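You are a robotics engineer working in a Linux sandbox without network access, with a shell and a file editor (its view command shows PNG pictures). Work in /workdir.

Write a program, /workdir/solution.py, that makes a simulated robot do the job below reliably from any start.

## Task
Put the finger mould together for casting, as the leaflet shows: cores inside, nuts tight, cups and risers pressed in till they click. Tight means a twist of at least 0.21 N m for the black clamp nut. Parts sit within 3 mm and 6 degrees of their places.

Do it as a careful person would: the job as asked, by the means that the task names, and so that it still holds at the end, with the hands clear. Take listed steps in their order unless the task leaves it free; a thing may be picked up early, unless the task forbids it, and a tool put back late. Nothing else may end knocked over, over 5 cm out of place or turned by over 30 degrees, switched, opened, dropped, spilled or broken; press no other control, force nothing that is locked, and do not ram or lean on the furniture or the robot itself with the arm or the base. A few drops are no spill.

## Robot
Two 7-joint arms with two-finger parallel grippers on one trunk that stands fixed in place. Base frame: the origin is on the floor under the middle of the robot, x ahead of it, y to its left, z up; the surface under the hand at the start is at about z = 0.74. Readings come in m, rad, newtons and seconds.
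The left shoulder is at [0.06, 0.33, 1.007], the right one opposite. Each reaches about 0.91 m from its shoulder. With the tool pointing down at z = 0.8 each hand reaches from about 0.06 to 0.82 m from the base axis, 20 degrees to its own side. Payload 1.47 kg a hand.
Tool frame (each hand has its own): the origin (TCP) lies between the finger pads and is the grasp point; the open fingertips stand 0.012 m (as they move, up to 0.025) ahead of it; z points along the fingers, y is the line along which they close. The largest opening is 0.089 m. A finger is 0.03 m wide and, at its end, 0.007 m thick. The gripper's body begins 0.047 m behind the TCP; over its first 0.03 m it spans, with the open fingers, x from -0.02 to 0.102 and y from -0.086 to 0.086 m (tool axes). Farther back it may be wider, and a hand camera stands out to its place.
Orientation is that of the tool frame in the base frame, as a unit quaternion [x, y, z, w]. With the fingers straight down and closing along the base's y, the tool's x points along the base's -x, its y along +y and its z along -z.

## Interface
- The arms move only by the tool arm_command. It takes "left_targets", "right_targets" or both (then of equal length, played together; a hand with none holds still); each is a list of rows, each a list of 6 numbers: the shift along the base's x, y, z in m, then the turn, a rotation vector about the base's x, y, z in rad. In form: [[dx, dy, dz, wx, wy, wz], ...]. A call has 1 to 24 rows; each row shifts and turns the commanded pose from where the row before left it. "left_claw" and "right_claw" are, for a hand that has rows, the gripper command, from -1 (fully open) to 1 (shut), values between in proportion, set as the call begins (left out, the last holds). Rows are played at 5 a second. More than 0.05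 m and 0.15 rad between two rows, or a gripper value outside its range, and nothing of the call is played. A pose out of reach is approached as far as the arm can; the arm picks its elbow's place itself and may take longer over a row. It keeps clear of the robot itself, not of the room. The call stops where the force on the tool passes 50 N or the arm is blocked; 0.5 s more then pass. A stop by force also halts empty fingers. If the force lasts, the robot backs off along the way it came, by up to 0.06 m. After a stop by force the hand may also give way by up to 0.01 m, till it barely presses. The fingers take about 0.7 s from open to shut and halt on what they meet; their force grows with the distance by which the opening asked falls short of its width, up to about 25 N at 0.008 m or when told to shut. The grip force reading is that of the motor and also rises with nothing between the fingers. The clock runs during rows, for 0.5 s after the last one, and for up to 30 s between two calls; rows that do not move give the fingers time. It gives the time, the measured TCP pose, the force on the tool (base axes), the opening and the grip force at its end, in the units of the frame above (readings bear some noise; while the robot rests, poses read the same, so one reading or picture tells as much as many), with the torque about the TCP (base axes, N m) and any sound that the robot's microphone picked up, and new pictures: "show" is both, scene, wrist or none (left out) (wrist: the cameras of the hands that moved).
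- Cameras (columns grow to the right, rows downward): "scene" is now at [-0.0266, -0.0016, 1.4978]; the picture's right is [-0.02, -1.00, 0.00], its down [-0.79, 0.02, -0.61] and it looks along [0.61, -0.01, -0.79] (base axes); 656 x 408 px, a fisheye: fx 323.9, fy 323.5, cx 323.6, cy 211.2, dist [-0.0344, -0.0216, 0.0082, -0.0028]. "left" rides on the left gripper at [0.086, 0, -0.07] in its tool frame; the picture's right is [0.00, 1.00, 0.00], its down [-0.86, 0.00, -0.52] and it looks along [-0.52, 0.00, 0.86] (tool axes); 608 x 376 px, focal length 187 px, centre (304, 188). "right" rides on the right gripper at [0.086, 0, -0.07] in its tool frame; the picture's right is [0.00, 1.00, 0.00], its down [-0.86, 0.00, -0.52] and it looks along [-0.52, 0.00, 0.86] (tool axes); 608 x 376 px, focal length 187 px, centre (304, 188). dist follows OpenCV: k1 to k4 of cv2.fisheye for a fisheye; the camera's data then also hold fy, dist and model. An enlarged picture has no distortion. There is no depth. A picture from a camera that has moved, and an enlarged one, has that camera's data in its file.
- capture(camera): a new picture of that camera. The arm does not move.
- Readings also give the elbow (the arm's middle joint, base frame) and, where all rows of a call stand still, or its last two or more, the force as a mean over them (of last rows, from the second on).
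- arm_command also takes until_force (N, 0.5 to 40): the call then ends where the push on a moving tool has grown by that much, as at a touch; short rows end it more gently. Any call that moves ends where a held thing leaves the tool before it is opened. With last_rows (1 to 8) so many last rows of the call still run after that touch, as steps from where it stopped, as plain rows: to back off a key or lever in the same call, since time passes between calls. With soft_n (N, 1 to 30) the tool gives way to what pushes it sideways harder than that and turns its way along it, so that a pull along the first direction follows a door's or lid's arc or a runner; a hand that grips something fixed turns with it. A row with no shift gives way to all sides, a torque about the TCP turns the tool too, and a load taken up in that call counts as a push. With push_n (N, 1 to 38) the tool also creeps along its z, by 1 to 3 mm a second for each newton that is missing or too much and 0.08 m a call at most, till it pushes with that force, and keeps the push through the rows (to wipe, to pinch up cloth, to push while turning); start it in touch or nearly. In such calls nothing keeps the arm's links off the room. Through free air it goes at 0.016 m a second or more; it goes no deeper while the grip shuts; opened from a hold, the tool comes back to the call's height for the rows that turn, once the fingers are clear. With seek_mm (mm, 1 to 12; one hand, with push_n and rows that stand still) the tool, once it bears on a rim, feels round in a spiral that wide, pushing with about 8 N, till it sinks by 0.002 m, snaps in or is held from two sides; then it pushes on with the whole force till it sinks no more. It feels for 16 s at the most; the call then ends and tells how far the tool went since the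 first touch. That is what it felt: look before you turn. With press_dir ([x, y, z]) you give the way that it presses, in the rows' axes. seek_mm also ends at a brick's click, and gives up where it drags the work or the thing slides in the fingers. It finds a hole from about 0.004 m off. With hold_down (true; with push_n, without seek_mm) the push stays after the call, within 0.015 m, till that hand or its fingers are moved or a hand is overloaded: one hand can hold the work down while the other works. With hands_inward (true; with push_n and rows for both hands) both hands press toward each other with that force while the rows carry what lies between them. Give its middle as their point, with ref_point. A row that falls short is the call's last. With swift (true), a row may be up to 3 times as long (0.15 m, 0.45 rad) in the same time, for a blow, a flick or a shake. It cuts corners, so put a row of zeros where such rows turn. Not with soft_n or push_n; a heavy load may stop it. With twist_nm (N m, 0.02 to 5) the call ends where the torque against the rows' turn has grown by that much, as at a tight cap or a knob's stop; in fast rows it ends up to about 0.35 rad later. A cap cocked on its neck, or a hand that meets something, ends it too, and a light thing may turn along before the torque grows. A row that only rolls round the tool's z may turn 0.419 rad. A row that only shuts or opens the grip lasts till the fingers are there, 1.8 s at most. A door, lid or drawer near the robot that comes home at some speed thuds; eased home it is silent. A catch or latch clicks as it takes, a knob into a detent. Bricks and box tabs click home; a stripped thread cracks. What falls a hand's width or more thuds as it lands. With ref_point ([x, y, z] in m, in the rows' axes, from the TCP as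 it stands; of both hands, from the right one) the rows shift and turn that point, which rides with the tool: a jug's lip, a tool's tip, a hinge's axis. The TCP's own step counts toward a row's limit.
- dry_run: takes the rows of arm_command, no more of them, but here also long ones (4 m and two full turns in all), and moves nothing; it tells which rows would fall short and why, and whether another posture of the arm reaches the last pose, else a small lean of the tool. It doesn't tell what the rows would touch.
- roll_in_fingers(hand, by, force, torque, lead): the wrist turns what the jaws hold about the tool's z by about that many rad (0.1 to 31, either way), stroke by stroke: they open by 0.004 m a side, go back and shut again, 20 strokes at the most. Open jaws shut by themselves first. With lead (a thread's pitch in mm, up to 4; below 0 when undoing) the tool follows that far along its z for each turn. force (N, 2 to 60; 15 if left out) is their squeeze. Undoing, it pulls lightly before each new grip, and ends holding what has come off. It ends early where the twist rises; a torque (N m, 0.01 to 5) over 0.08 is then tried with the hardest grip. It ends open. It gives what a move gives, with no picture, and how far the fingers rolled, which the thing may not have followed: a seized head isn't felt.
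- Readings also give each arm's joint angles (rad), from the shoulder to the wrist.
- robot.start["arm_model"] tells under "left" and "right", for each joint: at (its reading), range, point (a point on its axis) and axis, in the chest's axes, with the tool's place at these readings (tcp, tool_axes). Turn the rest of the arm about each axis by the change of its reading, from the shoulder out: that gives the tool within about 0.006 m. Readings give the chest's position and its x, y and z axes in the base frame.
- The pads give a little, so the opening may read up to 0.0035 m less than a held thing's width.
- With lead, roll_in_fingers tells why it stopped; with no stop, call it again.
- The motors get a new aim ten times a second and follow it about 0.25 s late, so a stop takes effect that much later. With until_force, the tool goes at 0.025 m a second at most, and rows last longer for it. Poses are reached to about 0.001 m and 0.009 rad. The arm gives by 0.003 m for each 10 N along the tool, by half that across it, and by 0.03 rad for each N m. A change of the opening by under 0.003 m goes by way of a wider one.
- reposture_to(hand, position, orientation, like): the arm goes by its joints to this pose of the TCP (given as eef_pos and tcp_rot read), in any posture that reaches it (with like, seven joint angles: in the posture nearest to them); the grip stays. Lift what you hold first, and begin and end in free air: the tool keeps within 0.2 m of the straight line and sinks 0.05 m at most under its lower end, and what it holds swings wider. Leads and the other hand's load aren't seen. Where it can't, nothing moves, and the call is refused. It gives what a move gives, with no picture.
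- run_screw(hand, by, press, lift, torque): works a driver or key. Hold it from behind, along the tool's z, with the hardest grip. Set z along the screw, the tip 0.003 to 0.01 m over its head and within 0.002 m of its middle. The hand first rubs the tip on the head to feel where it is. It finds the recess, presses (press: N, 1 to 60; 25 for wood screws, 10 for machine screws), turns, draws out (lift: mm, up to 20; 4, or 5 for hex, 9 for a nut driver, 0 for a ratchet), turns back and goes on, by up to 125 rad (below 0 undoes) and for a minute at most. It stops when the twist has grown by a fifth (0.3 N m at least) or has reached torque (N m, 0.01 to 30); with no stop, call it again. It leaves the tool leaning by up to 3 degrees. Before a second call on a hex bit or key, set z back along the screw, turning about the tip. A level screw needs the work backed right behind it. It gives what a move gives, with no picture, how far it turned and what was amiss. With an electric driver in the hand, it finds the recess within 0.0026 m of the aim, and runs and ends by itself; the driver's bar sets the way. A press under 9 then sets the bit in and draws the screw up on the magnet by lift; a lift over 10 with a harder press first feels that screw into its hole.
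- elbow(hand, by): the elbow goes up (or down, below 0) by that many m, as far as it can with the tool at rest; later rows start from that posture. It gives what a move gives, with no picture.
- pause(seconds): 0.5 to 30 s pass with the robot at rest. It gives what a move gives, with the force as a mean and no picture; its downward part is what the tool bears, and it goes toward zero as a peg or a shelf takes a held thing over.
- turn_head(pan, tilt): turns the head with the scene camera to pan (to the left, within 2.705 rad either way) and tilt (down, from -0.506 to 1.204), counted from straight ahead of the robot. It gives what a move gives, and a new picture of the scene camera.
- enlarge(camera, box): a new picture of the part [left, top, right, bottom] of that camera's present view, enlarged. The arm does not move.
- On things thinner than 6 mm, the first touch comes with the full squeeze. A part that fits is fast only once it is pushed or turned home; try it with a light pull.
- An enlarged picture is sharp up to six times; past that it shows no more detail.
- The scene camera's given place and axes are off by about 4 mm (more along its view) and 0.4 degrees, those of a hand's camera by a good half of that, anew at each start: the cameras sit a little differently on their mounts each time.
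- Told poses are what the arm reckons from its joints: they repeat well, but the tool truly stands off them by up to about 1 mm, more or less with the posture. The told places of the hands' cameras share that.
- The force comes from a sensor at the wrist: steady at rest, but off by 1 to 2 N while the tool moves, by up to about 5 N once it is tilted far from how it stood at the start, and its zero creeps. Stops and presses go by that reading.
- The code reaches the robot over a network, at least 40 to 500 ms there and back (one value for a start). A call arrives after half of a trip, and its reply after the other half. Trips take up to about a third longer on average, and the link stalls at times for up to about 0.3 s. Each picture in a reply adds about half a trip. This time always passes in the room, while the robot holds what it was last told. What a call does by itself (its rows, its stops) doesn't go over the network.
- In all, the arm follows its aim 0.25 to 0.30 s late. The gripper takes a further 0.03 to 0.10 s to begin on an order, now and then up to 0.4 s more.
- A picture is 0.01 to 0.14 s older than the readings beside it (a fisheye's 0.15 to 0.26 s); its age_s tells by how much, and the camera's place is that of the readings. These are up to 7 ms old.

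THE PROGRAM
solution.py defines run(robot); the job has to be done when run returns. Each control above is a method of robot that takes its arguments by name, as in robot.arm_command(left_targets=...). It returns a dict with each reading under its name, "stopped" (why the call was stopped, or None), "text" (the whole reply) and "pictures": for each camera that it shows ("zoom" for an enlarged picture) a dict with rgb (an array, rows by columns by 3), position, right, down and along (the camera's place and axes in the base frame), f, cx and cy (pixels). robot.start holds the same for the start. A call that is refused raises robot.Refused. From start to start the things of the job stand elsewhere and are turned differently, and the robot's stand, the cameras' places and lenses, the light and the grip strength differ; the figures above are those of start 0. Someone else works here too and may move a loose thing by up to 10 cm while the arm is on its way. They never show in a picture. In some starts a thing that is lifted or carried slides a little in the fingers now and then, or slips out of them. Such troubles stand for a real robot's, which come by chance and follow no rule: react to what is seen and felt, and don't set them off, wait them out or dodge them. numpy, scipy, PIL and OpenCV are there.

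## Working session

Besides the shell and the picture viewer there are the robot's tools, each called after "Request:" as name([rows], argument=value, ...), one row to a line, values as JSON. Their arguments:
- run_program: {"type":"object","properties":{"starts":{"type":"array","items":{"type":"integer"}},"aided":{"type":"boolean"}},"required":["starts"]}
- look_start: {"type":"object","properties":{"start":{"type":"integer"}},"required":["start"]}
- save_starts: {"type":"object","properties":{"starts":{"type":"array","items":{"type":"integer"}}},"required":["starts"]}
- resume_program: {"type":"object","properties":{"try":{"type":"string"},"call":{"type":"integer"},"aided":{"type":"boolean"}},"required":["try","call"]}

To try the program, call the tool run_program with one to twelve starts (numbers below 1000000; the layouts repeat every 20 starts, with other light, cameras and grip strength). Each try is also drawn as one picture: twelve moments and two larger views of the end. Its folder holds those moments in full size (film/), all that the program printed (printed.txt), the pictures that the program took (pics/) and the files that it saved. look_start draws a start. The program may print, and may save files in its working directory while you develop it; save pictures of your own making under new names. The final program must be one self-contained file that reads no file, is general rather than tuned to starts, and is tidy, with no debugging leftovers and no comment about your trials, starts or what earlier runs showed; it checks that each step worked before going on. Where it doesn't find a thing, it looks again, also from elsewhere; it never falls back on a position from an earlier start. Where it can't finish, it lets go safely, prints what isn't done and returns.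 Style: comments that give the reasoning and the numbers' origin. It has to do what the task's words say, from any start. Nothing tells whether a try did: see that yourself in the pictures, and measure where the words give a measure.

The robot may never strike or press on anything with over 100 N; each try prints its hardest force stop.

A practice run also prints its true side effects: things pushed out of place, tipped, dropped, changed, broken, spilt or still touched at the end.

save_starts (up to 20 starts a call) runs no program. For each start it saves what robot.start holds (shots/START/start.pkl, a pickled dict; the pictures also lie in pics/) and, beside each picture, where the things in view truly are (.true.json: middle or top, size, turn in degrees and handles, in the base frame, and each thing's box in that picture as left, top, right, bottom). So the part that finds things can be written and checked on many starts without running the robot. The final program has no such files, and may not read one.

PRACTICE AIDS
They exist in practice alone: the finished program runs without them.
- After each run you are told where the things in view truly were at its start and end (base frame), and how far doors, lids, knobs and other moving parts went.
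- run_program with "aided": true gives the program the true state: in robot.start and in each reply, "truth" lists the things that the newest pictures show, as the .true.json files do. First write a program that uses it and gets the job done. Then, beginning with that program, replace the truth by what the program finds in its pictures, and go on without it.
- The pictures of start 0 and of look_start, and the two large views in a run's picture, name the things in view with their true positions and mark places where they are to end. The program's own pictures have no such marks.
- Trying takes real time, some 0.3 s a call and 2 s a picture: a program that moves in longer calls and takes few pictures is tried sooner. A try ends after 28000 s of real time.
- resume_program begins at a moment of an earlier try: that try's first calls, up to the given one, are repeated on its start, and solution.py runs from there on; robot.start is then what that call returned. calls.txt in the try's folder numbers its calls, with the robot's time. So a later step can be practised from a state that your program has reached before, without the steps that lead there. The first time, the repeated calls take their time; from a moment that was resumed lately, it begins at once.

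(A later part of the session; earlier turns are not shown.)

View /workdir/pics/b.png

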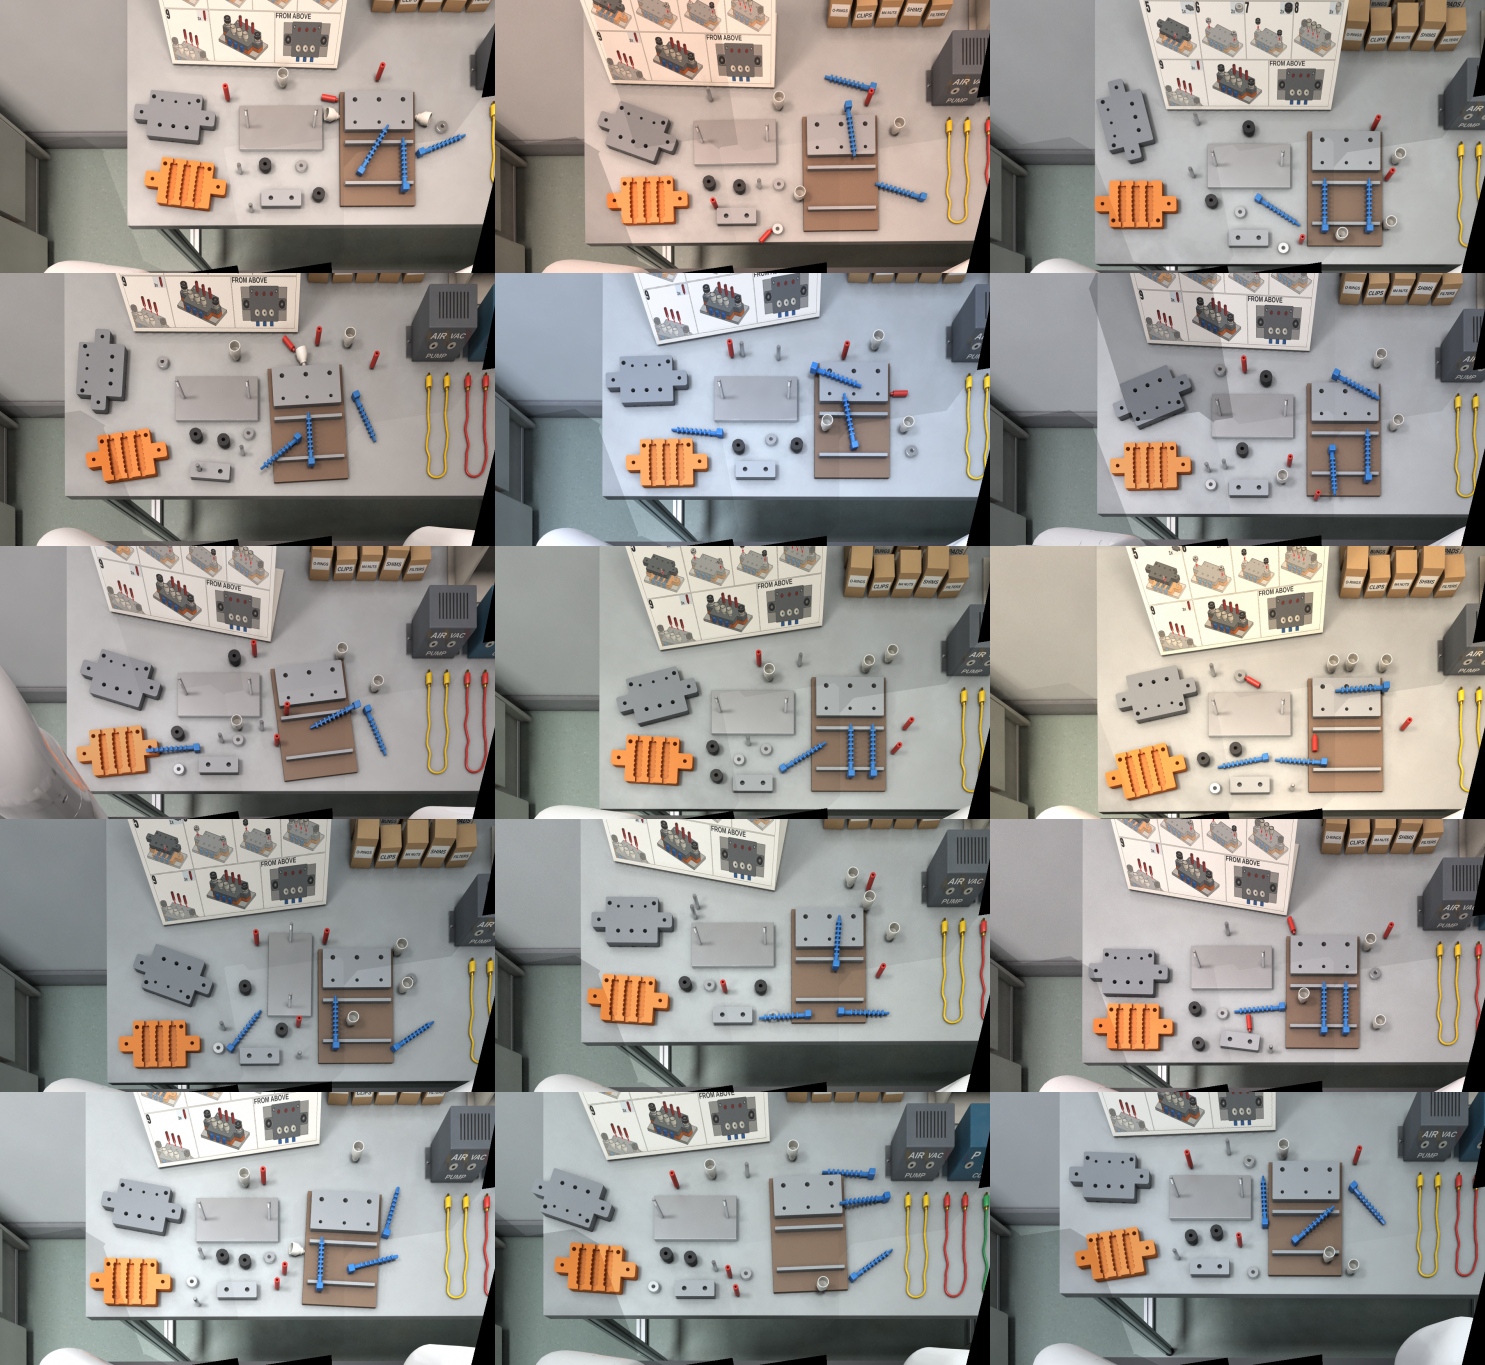

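```bash
cd /workdir && ls -la . src dev runs && cat src/a_geometry.py
```

```text
.:
total 68
drwxr-xr-x  8 agent agent  4096 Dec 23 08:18 .
drwxr-xr-x 22 root  root   4096 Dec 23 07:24 ..
drwxr-xr-x  2 agent agent  4096 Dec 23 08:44 dev
drwxr-xr-x  2 agent agent  4096 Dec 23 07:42 pics
drwxr-xr-x 26 agent agent  4096 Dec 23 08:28 runs
drwxr-xr-x 22 agent agent  4096 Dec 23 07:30 shots
-rw-r--r--  1 agent agent 25495 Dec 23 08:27 solution.py
drwxr-xr-x  2 agent agent  4096 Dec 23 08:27 src
drwxr-xr-x  3 agent agent  4096 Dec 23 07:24 start0

dev:
total 44
drwxr-xr-x 2 agent agent 4096 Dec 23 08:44 .
drwxr-xr-x 8 agent agent 4096 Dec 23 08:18 ..
-rw-r--r-- 1 agent agent 2276 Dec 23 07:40 base0.py
-rw-r--r-- 1 agent agent  277 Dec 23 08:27 build.py
-rw-r--r-- 1 agent agent  309 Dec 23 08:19 cal0.pkl
-rw-r--r-- 1 agent agent  927 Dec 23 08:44 dims.py
-rw-r--r-- 1 agent agent 1064 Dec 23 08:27 lib.py
-rw-r--r-- 1 agent agent 1968 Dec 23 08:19 meas.py
-rw-r--r-- 1 agent agent  685 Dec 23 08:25 mosaic.py
-rw-r--r-- 1 agent agent  698 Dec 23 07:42 sheet.py
-rw-r--r-- 1 agent agent 2446 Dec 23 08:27 x1.py

runs:
total 104
drwxr-xr-x 26 agent agent 4096 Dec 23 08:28 .
drwxr-xr-x  8 agent agent 4096 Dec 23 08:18 ..
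drwxr-xr-x  4 agent agent 4096 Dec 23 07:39 002_start0
drwxr-xr-x  4 agent agent 4096 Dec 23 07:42 003_start0
drwxr-xr-x  4 agent agent 4096 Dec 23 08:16 004_start0
drwxr-xr-x  4 agent agent 4096 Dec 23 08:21 005_start0
drwxr-xr-x  4 agent agent 4096 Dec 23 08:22 005_start1
drwxr-xr-x  4 agent agent 4096 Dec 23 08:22 005_start2
drwxr-xr-x  4 agent agent 4096 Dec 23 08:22 005_start3
drwxr-xr-x  4 agent agent 4096 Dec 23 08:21 005_start4
drwxr-xr-x  4 agent agent 4096 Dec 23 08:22 005_start5
drwxr-xr-x  4 agent agent 4096 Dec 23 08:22 005_start6
drwxr-xr-x  4 agent agent 4096 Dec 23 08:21 005_start7
drwxr-xr-x  4 agent agent 4096 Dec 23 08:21 005_start8
drwxr-xr-x  4 agent agent 4096 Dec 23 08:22 005_start9
drwxr-xr-x  4 agent agent 4096 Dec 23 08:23 006_start10
drwxr-xr-x  4 agent agent 4096 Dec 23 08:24 006_start11
drwxr-xr-x  4 agent agent 4096 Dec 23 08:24 006_start12
drwxr-xr-x  4 agent agent 4096 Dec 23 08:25 006_start13
drwxr-xr-x  4 agent agent 4096 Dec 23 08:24 006_start14
drwxr-xr-x  4 agent agent 4096 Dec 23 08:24 006_start15
drwxr-xr-x  4 agent agent 4096 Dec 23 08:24 006_start16
drwxr-xr-x  4 agent agent 4096 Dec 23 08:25 006_start17
drwxr-xr-x  4 agent agent 4096 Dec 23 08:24 006_start18
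drwxr-xr-x  4 agent agent 4096 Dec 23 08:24 006_start19
drwxr-xr-x  4 agent agent 4096 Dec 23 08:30 007_start0

src:
total 32
drwxr-xr-x 2 agent agent  4096 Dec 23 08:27 .
drwxr-xr-x 8 agent agent  4096 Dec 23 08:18 ..
-rw-r--r-- 1 agent agent  1770 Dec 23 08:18 a_geometry.py
-rw-r--r-- 1 agent agent 11834 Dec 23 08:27 b_shapes.py
-rw-r--r-- 1 agent agent  7169 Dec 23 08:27 c_vision.py
import cv2
import numpy as np
from scipy import ndimage, optimize
from scipy.spatial.transform import Rotation

MM = 0.001
EX, EY, EZ = np.eye(3)
TABLE = 0.740


# ---------------------------------------------------------------------------
# Poses are 4 x 4 matrices, in metres, in the base frame unless named otherwise.
# ---------------------------------------------------------------------------

def unit(v):
    v = np.asarray(v, float)
    return v / np.maximum(np.linalg.norm(v, axis=-1, keepdims=True), 1e-12)


def turn(rotvec):
    return cv2.Rodrigues(np.asarray(rotvec, float))[0]


def rotvec(R):
    return Rotation.from_matrix(R).as_rotvec()


def pose(p=(0, 0, 0), R=np.eye(3)):
    T = np.eye(4)
    T[:3, :3], T[:3, 3] = R, p
    return T


def flat(x, y, z, yaw=0.0):
    return pose((x, y, z), turn(EZ * yaw))


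def inverse(T):
    return pose(-T[:3, :3].T @ T[:3, 3], T[:3, :3].T)


def carry(T, points):
    return np.asarray(points) @ T[:3, :3].T + T[:3, 3]


def shifted(T, by):
    return pose(T[:3, 3] + by, T[:3, :3])


def turned(T, by, about=None):
    about = T[:3, 3] if about is None else about
    R = turn(by)
    return pose(about + R @ (T[:3, 3] - about), R @ T[:3, :3])


def yaw_of(T):
    return np.arctan2(T[1, 0], T[0, 0])


def wrap(angle):
    return (angle + np.pi) % (2 * np.pi) - np.pi


def heading(angle):
    return np.array([np.cos(angle), np.sin(angle), 0.0])


def between(a, b):
    """The smallest turn, as a rotation vector, that takes direction a to b."""
    axis = np.cross(a, b)
    return unit(axis) * np.arctan2(np.linalg.norm(axis), np.dot(a, b))


def gap(A, B):
    """Distance and angle between two poses."""
    return np.linalg.norm(A[:3, 3] - B[:3, 3]), np.linalg.norm(rotvec(A[:3, :3] @ B[:3, :3].T))
```

```bash
cd /workdir && cat src/b_shapes.py src/c_vision.py
```

```text
# ---------------------------------------------------------------------------
# Solids. Their sizes are given in mm; they were measured in calibrated close
# views of the parts.
# ---------------------------------------------------------------------------

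class Prism:
    """A convex outline (anticlockwise) drawn out along one axis; its edges may be rounded."""

    def __init__(self, outline, span, axis=2, rounding=0.0, corner=0.0):
        order = np.roll(np.arange(3), 2 - axis)
        lift = lambda u, v, w: np.array([u, v, w])[np.argsort(order)] * MM
        low = np.array([lift(u, v, span[0]) for u, v in outline])
        high = np.array([lift(u, v, span[1]) for u, v in outline])
        along = np.eye(3)[axis]
        sides = unit(np.cross(np.roll(low, -1, 0) - low, along))
        self.normals = np.vstack([sides, along, -along])
        self.offsets = np.r_[np.sum(sides * low, 1), span[1] * MM, -span[0] * MM]
        self.corners = np.vstack([low, high])
        self.rounding, self.corner = rounding * MM, corner * MM
        self.edges = []
        for i in range(len(low)):
            j = (i + 1) % len(low)
            self.edges += [(low[i], low[j], sides[i], -along), (high[i], high[j], sides[i], along)]
            if not corner:
                self.edges.append((low[j], high[j], sides[i], sides[j]))

    def distance(self, points):
        """Negative inside; outside it is short of the truth near the edges only."""
        return np.max(points @ self.normals.T - self.offsets, -1)

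    def samples(self, step):
        """Rows of edge point, tangent, the two faces' normals and the rounding."""
        rows = []
        for a, b, n1, n2 in self.edges:
            length = np.linalg.norm(b - a) - 2 * max(self.corner, self.rounding)
            count = max(1, round(length / step))
            t = unit(b - a)
            inward = (n1 + n2) * self.rounding / (1 + n1 @ n2)
            for s in ((np.arange(count) + 0.5) / count - 0.5) * length:
                rows.append(np.r_[(a + b) / 2 + s * t - inward, t, n1, n2, self.rounding])
        return np.array(rows)


def box(x, y, z, **finish):
    return Prism([(x[0], y[0]), (x[1], y[0]), (x[1], y[1]), (x[0], y[1])], z, **finish)


def hexagon_bar(width, flat_width, height, span):
    outline = [(0, -width / 2), (height / 2, -flat_width / 2), (height / 2, flat_width / 2),
               (0, width / 2), (-height / 2, flat_width / 2), (-height / 2, -flat_width / 2)]
    return Prism(outline, span, axis=1)


class Lathe:
    """A round solid: (radius, height) pairs from the bottom up, about an upright axis."""

    def __init__(self, profile, at=(0, 0)):
        self.radii, self.heights = np.array(profile, float).T * MM
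        self.at = np.r_[at, 0] * MM
        r = self.radii.max()
        self.corners = self.at + [[-r, -r, self.heights[0]], [r, r, self.heights[-1]]]

    def distance(self, points):
        p = points - self.at
        radial = np.hypot(p[..., 0], p[..., 1]) - np.interp(p[..., 2], self.heights, self.radii)
        return np.maximum(radial, np.maximum(self.heights[0] - p[..., 2], p[..., 2] - self.heights[-1]))

    def flanks(self, eye, step):
        """Points and tangents of the two lines along which the eye's rays graze each cone."""
        e = eye - self.at
        reach, azimuth = np.hypot(e[0], e[1]), np.arctan2(e[1], e[0])
        rows = []
        for r0, r1, z0, z1 in zip(self.radii, self.radii[1:], self.heights, self.heights[1:]):
            if z1 - z0 < MM:
                continue
            slope = (r1 - r0) / (z1 - z0)
            cosine = (r0 + slope * (e[2] - z0)) / max(reach, 1e-9)
            if abs(cosine) < 1:
                count = max(1, round((z1 - z0) / step))
                s = (np.arange(count)[:, None] + 0.5) / count
                for side in (-1, 1):
                    out = heading(azimuth + side * np.arccos(cosine))
                    run = out * (r1 - r0) + EZ * (z1 - z0)
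                    points = self.at + out * r0 + EZ * z0 + s * run
                    rows.append(np.hstack([points, np.tile(unit(run), (count, 1))]))
        return rows


def ring(x, y, z, radius, step):
    count = max(12, round(2 * np.pi * radius * MM / step))
    a = 2 * np.pi * (np.arange(count) + 0.5) / count
    c, s = np.cos(a), np.sin(a)
    return np.c_[(x + radius * c) * MM, (y + radius * s) * MM, np.full(count, z * MM), -s, c, 0 * a]


class Shape:
    """A union of solids, with sharp rims (x, y, z, radius) that show from above."""

    def __init__(self, name, solids, rims=(), paint=None, step=1.5):
        self.name, self.solids, self.paint, self.step = name, solids, paint, step * MM
        corners = np.vstack([s.corners for s in solids])
        self.low, self.high = corners.min(0), corners.max(0)
        self.middle = (self.low + self.high) / 2
        self.radius = np.linalg.norm(self.high - self.low) / 2
        self.lathes = [s for s in solids if isinstance(s, Lathe)]
        self.rims = np.vstack([ring(*r, min(self.step, 2 * MM)) for r in rims] + [np.empty((0, 6))])
        self.hoops = np.vstack([np.empty((0, 12))] + [self._hoops(s) for s in self.lathes])
        straight = np.vstack([np.empty((0, 13))] + [s.samples(self.step) for s in solids if isinstance(s, Prism)])
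        # Where two solids join, an edge of one may lie in or on the other: no edge shows there.
        tip, n1, n2 = straight[:, :3], straight[:, 6:9], straight[:, 9:12]
        tip = tip + (n1 + n2) * straight[:, 12:] / (1 + np.sum(n1 * n2, 1, keepdims=True))
        free = [self.distance(tip + 0.4 * MM * d) > 0 for d in (n1 - 0.7 * n2, n2 - 0.7 * n1)]
        self.straight = straight[free[0] & free[1]]
        self._fill()

    def _hoops(self, lathe):
        """Rows of point, tangent and both normals for the convex bends of a profile."""
        rz = np.c_[np.r_[0, lathe.radii, 0], np.r_[lathe.heights[0], lathe.heights, lathe.heights[-1]]]
        runs = unit(np.diff(rz, axis=0))
        rows = [np.empty((0, 12))]
        for (r, z), a, b in zip(rz[1:], runs, runs[1:]):
            if a[0] * b[1] - a[1] * b[0] > 0.1:
                hoop = ring(*lathe.at[:2] / MM, z / MM, r / MM, min(self.step, 1.5 * MM))
                out = np.cross(hoop[:, 3:], EZ)
                rows.append(np.hstack([hoop, out * a[1] - EZ * a[0], out * b[1] - EZ * b[0]]))
        return np.vstack(rows)

    def _fill(self):
        """Points on the skin, for clearances, and a few within, where the paint must show."""
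        spacing = np.clip(self.radius / 18, 2.5 * MM, 8 * MM)
        skin = []
        for solid in self.solids:
            low, high = solid.corners.min(0), solid.corners.max(0)
            axes = [np.linspace(a, b, int(np.ceil((b - a) / spacing)) + 1) for a, b in zip(low, high)]
            grid = np.stack(np.meshgrid(*axes), -1).reshape(-1, 3)
            if isinstance(solid, Lathe):
                out = unit((grid - solid.at) * [1, 1, 0])
                wall = np.interp(grid[:, 2], solid.heights, solid.radii)[:, None]
                outside = solid.distance(grid) > 0
                grid[outside] = (solid.at + out * wall + grid[:, 2:] * EZ)[outside]
            skin.append(grid[np.abs(solid.distance(grid)) < 0.2 * MM])
        self.skin = np.vstack(skin)
        lattice = np.random.default_rng(0).uniform(self.low, self.high, (4000, 3))
        self.body = lattice[self.distance(lattice) < -0.8 * MM][:40]

    def distance(self, points):
        return np.min([s.distance(points) for s in self.solids], 0)

    def hides(self, points, eye):
        """Whether this shape stands between each point and the eye (all in its own frame)."""
        rays = eye - points
        rays[np.abs(rays) < 1e-9] = 1e-9
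        start = 0.7 * MM / np.linalg.norm(rays, axis=1)
        hidden = np.zeros(len(points), bool)
        for solid in self.solids:
            if isinstance(solid, Prism):
                slope = rays @ solid.normals.T
                meet = (solid.offsets - 0.25 * MM - solid.rounding / 2 - points @ solid.normals.T) / (slope + 1e-12)
                enter = np.maximum(np.where(slope < 0, meet, 0).max(1), start)
                hidden |= enter < np.where(slope >= 0, meet, 1).min(1)
            else:
                meet = (solid.corners[:, None] - points) / rays
                enter, leave = np.maximum(meet.min(0).max(1), start), np.minimum(meet.max(0).min(1), 1)
                near = np.flatnonzero(enter < leave)
                t = enter[near, None] + (leave - enter)[near, None] * np.linspace(0, 1, 14)
                depth = solid.distance(points[near, None] + t[..., None] * rays[near, None])
                hidden[near] |= (depth < -0.25 * MM).any(1)
        return hidden

    def outline(self, eye):
        """The edges that show from the eye: points, tangents, and how surely each shows."""
        found = [(self.rims, 1.0)] + [(rows, 1.0) for s in self.lathes for rows in s.flanks(eye, self.step)]
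        for rows, rounding in ((self.hoops, np.zeros(len(self.hoops))), (self.straight[:, :12], self.straight[:, 12])):
            p, t, n1, n2 = np.split(rows, 4, axis=1)
            front1, front2 = np.sum((eye - p) * n1, 1) > 0, np.sum((eye - p) * n2, 1) > 0
            out = unit(np.cross(t, eye - p))
            out *= np.sign(np.sum(out * (n1 + n2), 1, keepdims=True))
            edge = np.hstack([p + out * rounding[:, None], t])
            # A sharp bend between two faces in view shows unless the light on both is alike.
            crease = front1 & front2 & (rounding == 0) & (np.sum(n1 * n2, 1) < 0.55)
            found += [(edge[front1 != front2], 1.0), (edge[crease], 0.6)]
        rows = np.vstack([r for r, _ in found])
        weight = np.concatenate([np.full(len(r), w) for r, w in found])
        # An edge on the ground drowns in the shadow of its own thing.
        seen = ~self.hides(rows[:, :3], eye)
        return rows[seen, :3], rows[seen, 3:], weight[seen]


# The mould's frame has x along the ears and y from the cores' heads to their tips;
# z = 0 is the underside of whichever part is meant.
STUDS = [(-83, 0), (83, 0)]
DOWEL_HOLES = [(-56, 42), (56, 42)]
LANES = (-34, 0, 34)
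CUP_HOLES = [(x, -28) for x in LANES]
RISER_HOLES = [(x, 34) for x in LANES]
PLATE_TOP, HALF_TOP, STUD_TOP = 8, 16, 66
HALF_SOLIDS = [box((-66, 66), (-58, 58), (0, HALF_TOP), corner=5),
               box((-102, 102), (-19, 19), (0, HALF_TOP), corner=6)]
HALF_RIMS = [(*p, HALF_TOP, 4.6) for p in STUDS] + [(*p, HALF_TOP, 5.2) for p in DOWEL_HOLES]

PLATE = Shape("clamp plate", [box((-105, 105), (-55, 55), (0, PLATE_TOP))]
              + [Lathe([(4, PLATE_TOP), (4, STUD_TOP - 2), (2.9, STUD_TOP)], p) for p in STUDS], step=4)
ORANGE = Shape("orange half", HALF_SOLIDS, HALF_RIMS, "orange", step=4)
GREY = Shape("grey half", HALF_SOLIDS, HALF_RIMS + [(*p, HALF_TOP, 5.1) for p in CUP_HOLES]
             + [(*p, HALF_TOP, 3.6) for p in RISER_HOLES], "grey", step=4)
DOWEL = Shape("dowel", [Lathe([(3.7, 0), (5, 2.2), (5, 33.8), (3.7, 36)])], paint="grey")
WASHER = Shape("washer", [Lathe([(14, 0), (14, 8.6)])], [(0, 0, 8.6, 5.3)], "grey")
NUT = Shape("nut", [Lathe([(8.8, 0), (8.8, 7), (15, 7), (15, 20)])], [(0, 0, 20, 4.6)], "black")
CUP = Shape("cup", [Lathe([(3.7, 0), (5, 2), (5, 7), (8, 7), (8, 11), (13.4, 21), (13.4, 37)])],
            [(0, 0, 37, 11.8)], "grey")
RISER = Shape("riser", [Lathe([(2.4, 0), (3.45, 2), (3.45, 7), (6.4, 7), (6.4, 43)])], paint="red")
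# A core's frame has its origin on its axis, half way along, and y toward the tip.
CORE = Shape("core", [box((-8, 8), (-66, -50), (-8, 10), rounding=1.5),
                      hexagon_bar(10.2, 6.2, 7, (-50, -31)), hexagon_bar(6.2, 2.2, 7, (-31, 66))]
             + [box((-6.2, 6.2), (y - 2.3, y + 2.3), (-6, 6), rounding=1.2) for y in -29.5 + 11.25 * np.arange(8)],
             paint="blue", step=2.5)


# ---------------------------------------------------------------------------
# Seeing: a shape is first matched roughly on a level plane, then its pose is
# fitted to the edges in one or more pictures.
# ---------------------------------------------------------------------------

def lookup(image, uv):
    uv = np.asarray(uv, np.float32)
    return cv2.remap(image, uv[..., 0], uv[..., 1], cv2.INTER_LINEAR)


def slopes(rgb, blur):
    """Each colour's slope along the columns and rows, as a share of the brightness there."""
    smooth = cv2.GaussianBlur(rgb.astype(np.float32), (0, 0), blur)
    level = cv2.blur(smooth.mean(2), (9, 9))[..., None] + 25
    # Soft shadows and shading have slopes too; taking off the wider mean leaves the sharp ones.
    sharp = smooth - 0.8 * cv2.GaussianBlur(smooth, (0, 0), 3 * blur + 1)
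    return [cv2.Sobel(sharp, cv2.CV_32F, dx, 1 - dx, scale=1 / 8) / level for dx in (1, 0)]


class View:
    """An undistorted picture and the pose of its camera (right, down, along)."""

    def __init__(self, picture, mount=np.eye(4), stand=np.eye(4), blinds=()):
        axes = Rotation.from_matrix(np.array([picture[k] for k in ("right", "down", "along")]).T).as_matrix()
        self.told = pose(picture["position"], axes)
        self.frame = stand @ self.told @ mount
        self.rgb, self.f = picture["rgb"], picture["f"]
        self.centre = np.array([picture["cx"], picture["cy"]]) - 0.5
        self.size = np.array(self.rgb.shape[1::-1])
        self.blinds = list(blinds)
        self._slopes = None

    @property
    def eye(self):
        return self.frame[:3, 3]

    def project(self, points):
        q = (points - self.eye) @ self.frame[:3, :3]
        return self.centre + self.f * q[..., :2] / np.maximum(q[..., 2:], 1e-3)

    def holds(self, uv, margin=4):
        return np.all((uv > margin) & (uv < self.size - 1 - margin), -1)

    def hidden(self, points, others=()):
        """Whether the camera's own fingers or other things (shape, pose) hide these points."""
        hidden = np.zeros(len(points), bool)
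        for shape, T in [*self.blinds, *others]:
            back = inverse(T)
            hidden |= shape.hides(carry(back, points), carry(back, self.eye))
        return hidden

    def edges(self, shape, T, others=()):
        points, tangents, weight = shape.outline(carry(inverse(T), self.eye))
        points, tangents = carry(T, points), tangents @ T[:3, :3].T
        seen = self.holds(self.project(points)) & ~self.hidden(points, others)
        return points[seen], tangents[seen], weight[seen]

    def snap(self, points, tangents, reach):
        """For each model point the likeliest edge across it: normals, shifts (px), trust (0 to 1)."""
        if self._slopes is None:
            self._slopes = slopes(self.rgb, 1.0)
            self.faint = max(0.004, 3 * np.median(np.linalg.norm(self._slopes[0][::3, ::3], axis=2)))
        uv = self.project(points)
        along = unit(self.project(points + 0.1 * MM * tangents) - uv)
        normal = along[:, ::-1] * [1, -1]
        step = 0.5 if reach < 8 else 1.0
        s = np.arange(-np.ceil(reach / step) - 1, np.ceil(reach / step) + 2) * step
        spots = uv[:, None] + normal[:, None] * s[:, None]
        du, dv = (sum(lookup(g, spots + k * along[:, None]) for k in (-1.5, 0, 1.5)) / 3 for g in self._slopes)
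        across = np.linalg.norm(du * normal[:, :1, None] + dv * normal[:, 1:, None], axis=2)
        lengthwise = np.linalg.norm(du * along[:, :1, None] + dv * along[:, 1:, None], axis=2)
        left, mid, right = across[:, :-2], across[:, 1:-1], across[:, 2:]
        strength = np.maximum(mid - 1.5 * lengthwise[:, 1:-1], 0) * ((mid >= left) & (mid > right))
        # Sharpening leaves weak echoes beside a strong edge; they must not count as edges.
        strength *= mid > 0.4 * ndimage.maximum_filter1d(mid, int(9 / step), axis=1)
        trust = strength ** 2 / (strength ** 2 + (1.5 * self.faint) ** 2)
        best = np.argmax(trust * strength ** 0.2 * np.exp(-(s[1:-1] / reach) ** 2), 1)
        a, b, c, trust = (v[np.arange(len(uv)), best] for v in (left, mid, right, trust))
        shift = s[1:-1][best] + step * np.clip(0.5 * (c - a) / np.maximum(2 * b - a - c, 1e-9), -1, 1)
        return normal, shift, trust


class Fit:
    """A shape at a pose, and the share of its edges that the pictures bear out."""

    def __init__(self, shape, T, score=1.0):
        self.shape, self.pose, self.score = shape, T, score

    @property
    def middle(self):
        return carry(self.pose, self.shape.middle)


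def fit(shape, start, views, loose, swing, reach=3 * MM, axes=np.eye(3), pivot=None, others=(), prior=None):
    """Fit a pose to the edges. loose (m) and swing (rad) tell how far, along and about the given
    axes, it may stray from the prior; reach is how far off the start's edges may be."""
    prior = start if prior is None else prior
    pivot = shape.middle if pivot is None else pivot
    stiff = np.zeros((6, 6))
    stiff[:3, :3] = axes.T / (np.ones(3) * loose)[:, None]
    stiff[3:, 3:] = axes.T / (np.ones(3) * swing)[:, None]
    scales = [v.f / np.linalg.norm(v.eye - carry(start, shape.middle)) for v in views]
    T = start
    for stage in reach * np.array([1, 0.7, 0.45, 0.25, 0.12, 0]):
        about = carry(T, pivot)
        rows, shifts, weights, widths, shown = [], [], [], [], []
        for view, scale in zip(views, scales):
            points, tangents, weight = view.edges(shape, T, others)
            if len(points) < 8:
                continue
            width = max(stage * scale, 1.5, 0.4 * MM * scale)
            normal, shift, trust = view.snap(points, tangents, width)
            uv = view.project(points)
            pull = np.stack([np.sum((view.project(points + 1e-5 * e) - uv) * normal, 1) for e in np.eye(3)], 1) / 1e-5
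            # Edges err together (blur, bevels), so a picture counts as 20 readings of 0.1 mm + 0.3 px.
            noise = 0.3 + 0.1 * MM * scale
            rows.append(np.hstack([pull, np.cross(points - about, pull)]) / noise)
            shifts.append(shift / noise)
            weights.append(weight * trust * min(1, 20 / weight.sum()))
            widths.append(np.full(len(points), 0.4 * width / noise))
            close = np.abs(shift) < 1.0 + 0.25 * MM * scale
            shown.append([np.sum(weight * np.minimum(1, 1.4 * trust) * close), weight.sum()])
        if not rows:
            return Fit(shape, start, 0.0)
        J, r, w, c = np.vstack(rows), *map(np.concatenate, (shifts, weights, widths))
        stray = np.r_[about - carry(prior, pivot), rotvec(T[:3, :3] @ prior[:3, :3].T)]
        x = np.zeros(6)
        for tighten in (2, 1.4, 1, 1):
            W = J.T * (w / (1 + ((r - J @ x) / (c * tighten)) ** 2) ** 2)
            # A little damping keeps a weakly seen direction from leaping.
            damping = np.diag([1 / reach] * 3 + [shape.radius / reach] * 3) ** 2
            x = np.linalg.solve(W @ J + stiff.T @ stiff + damping, W @ r - stiff.T @ stiff @ stray)
        T = shifted(turned(T, x[3:], about), x[:3])
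    matched, total = np.sum(shown, 0)
    return Fit(shape, T, matched / total)
```

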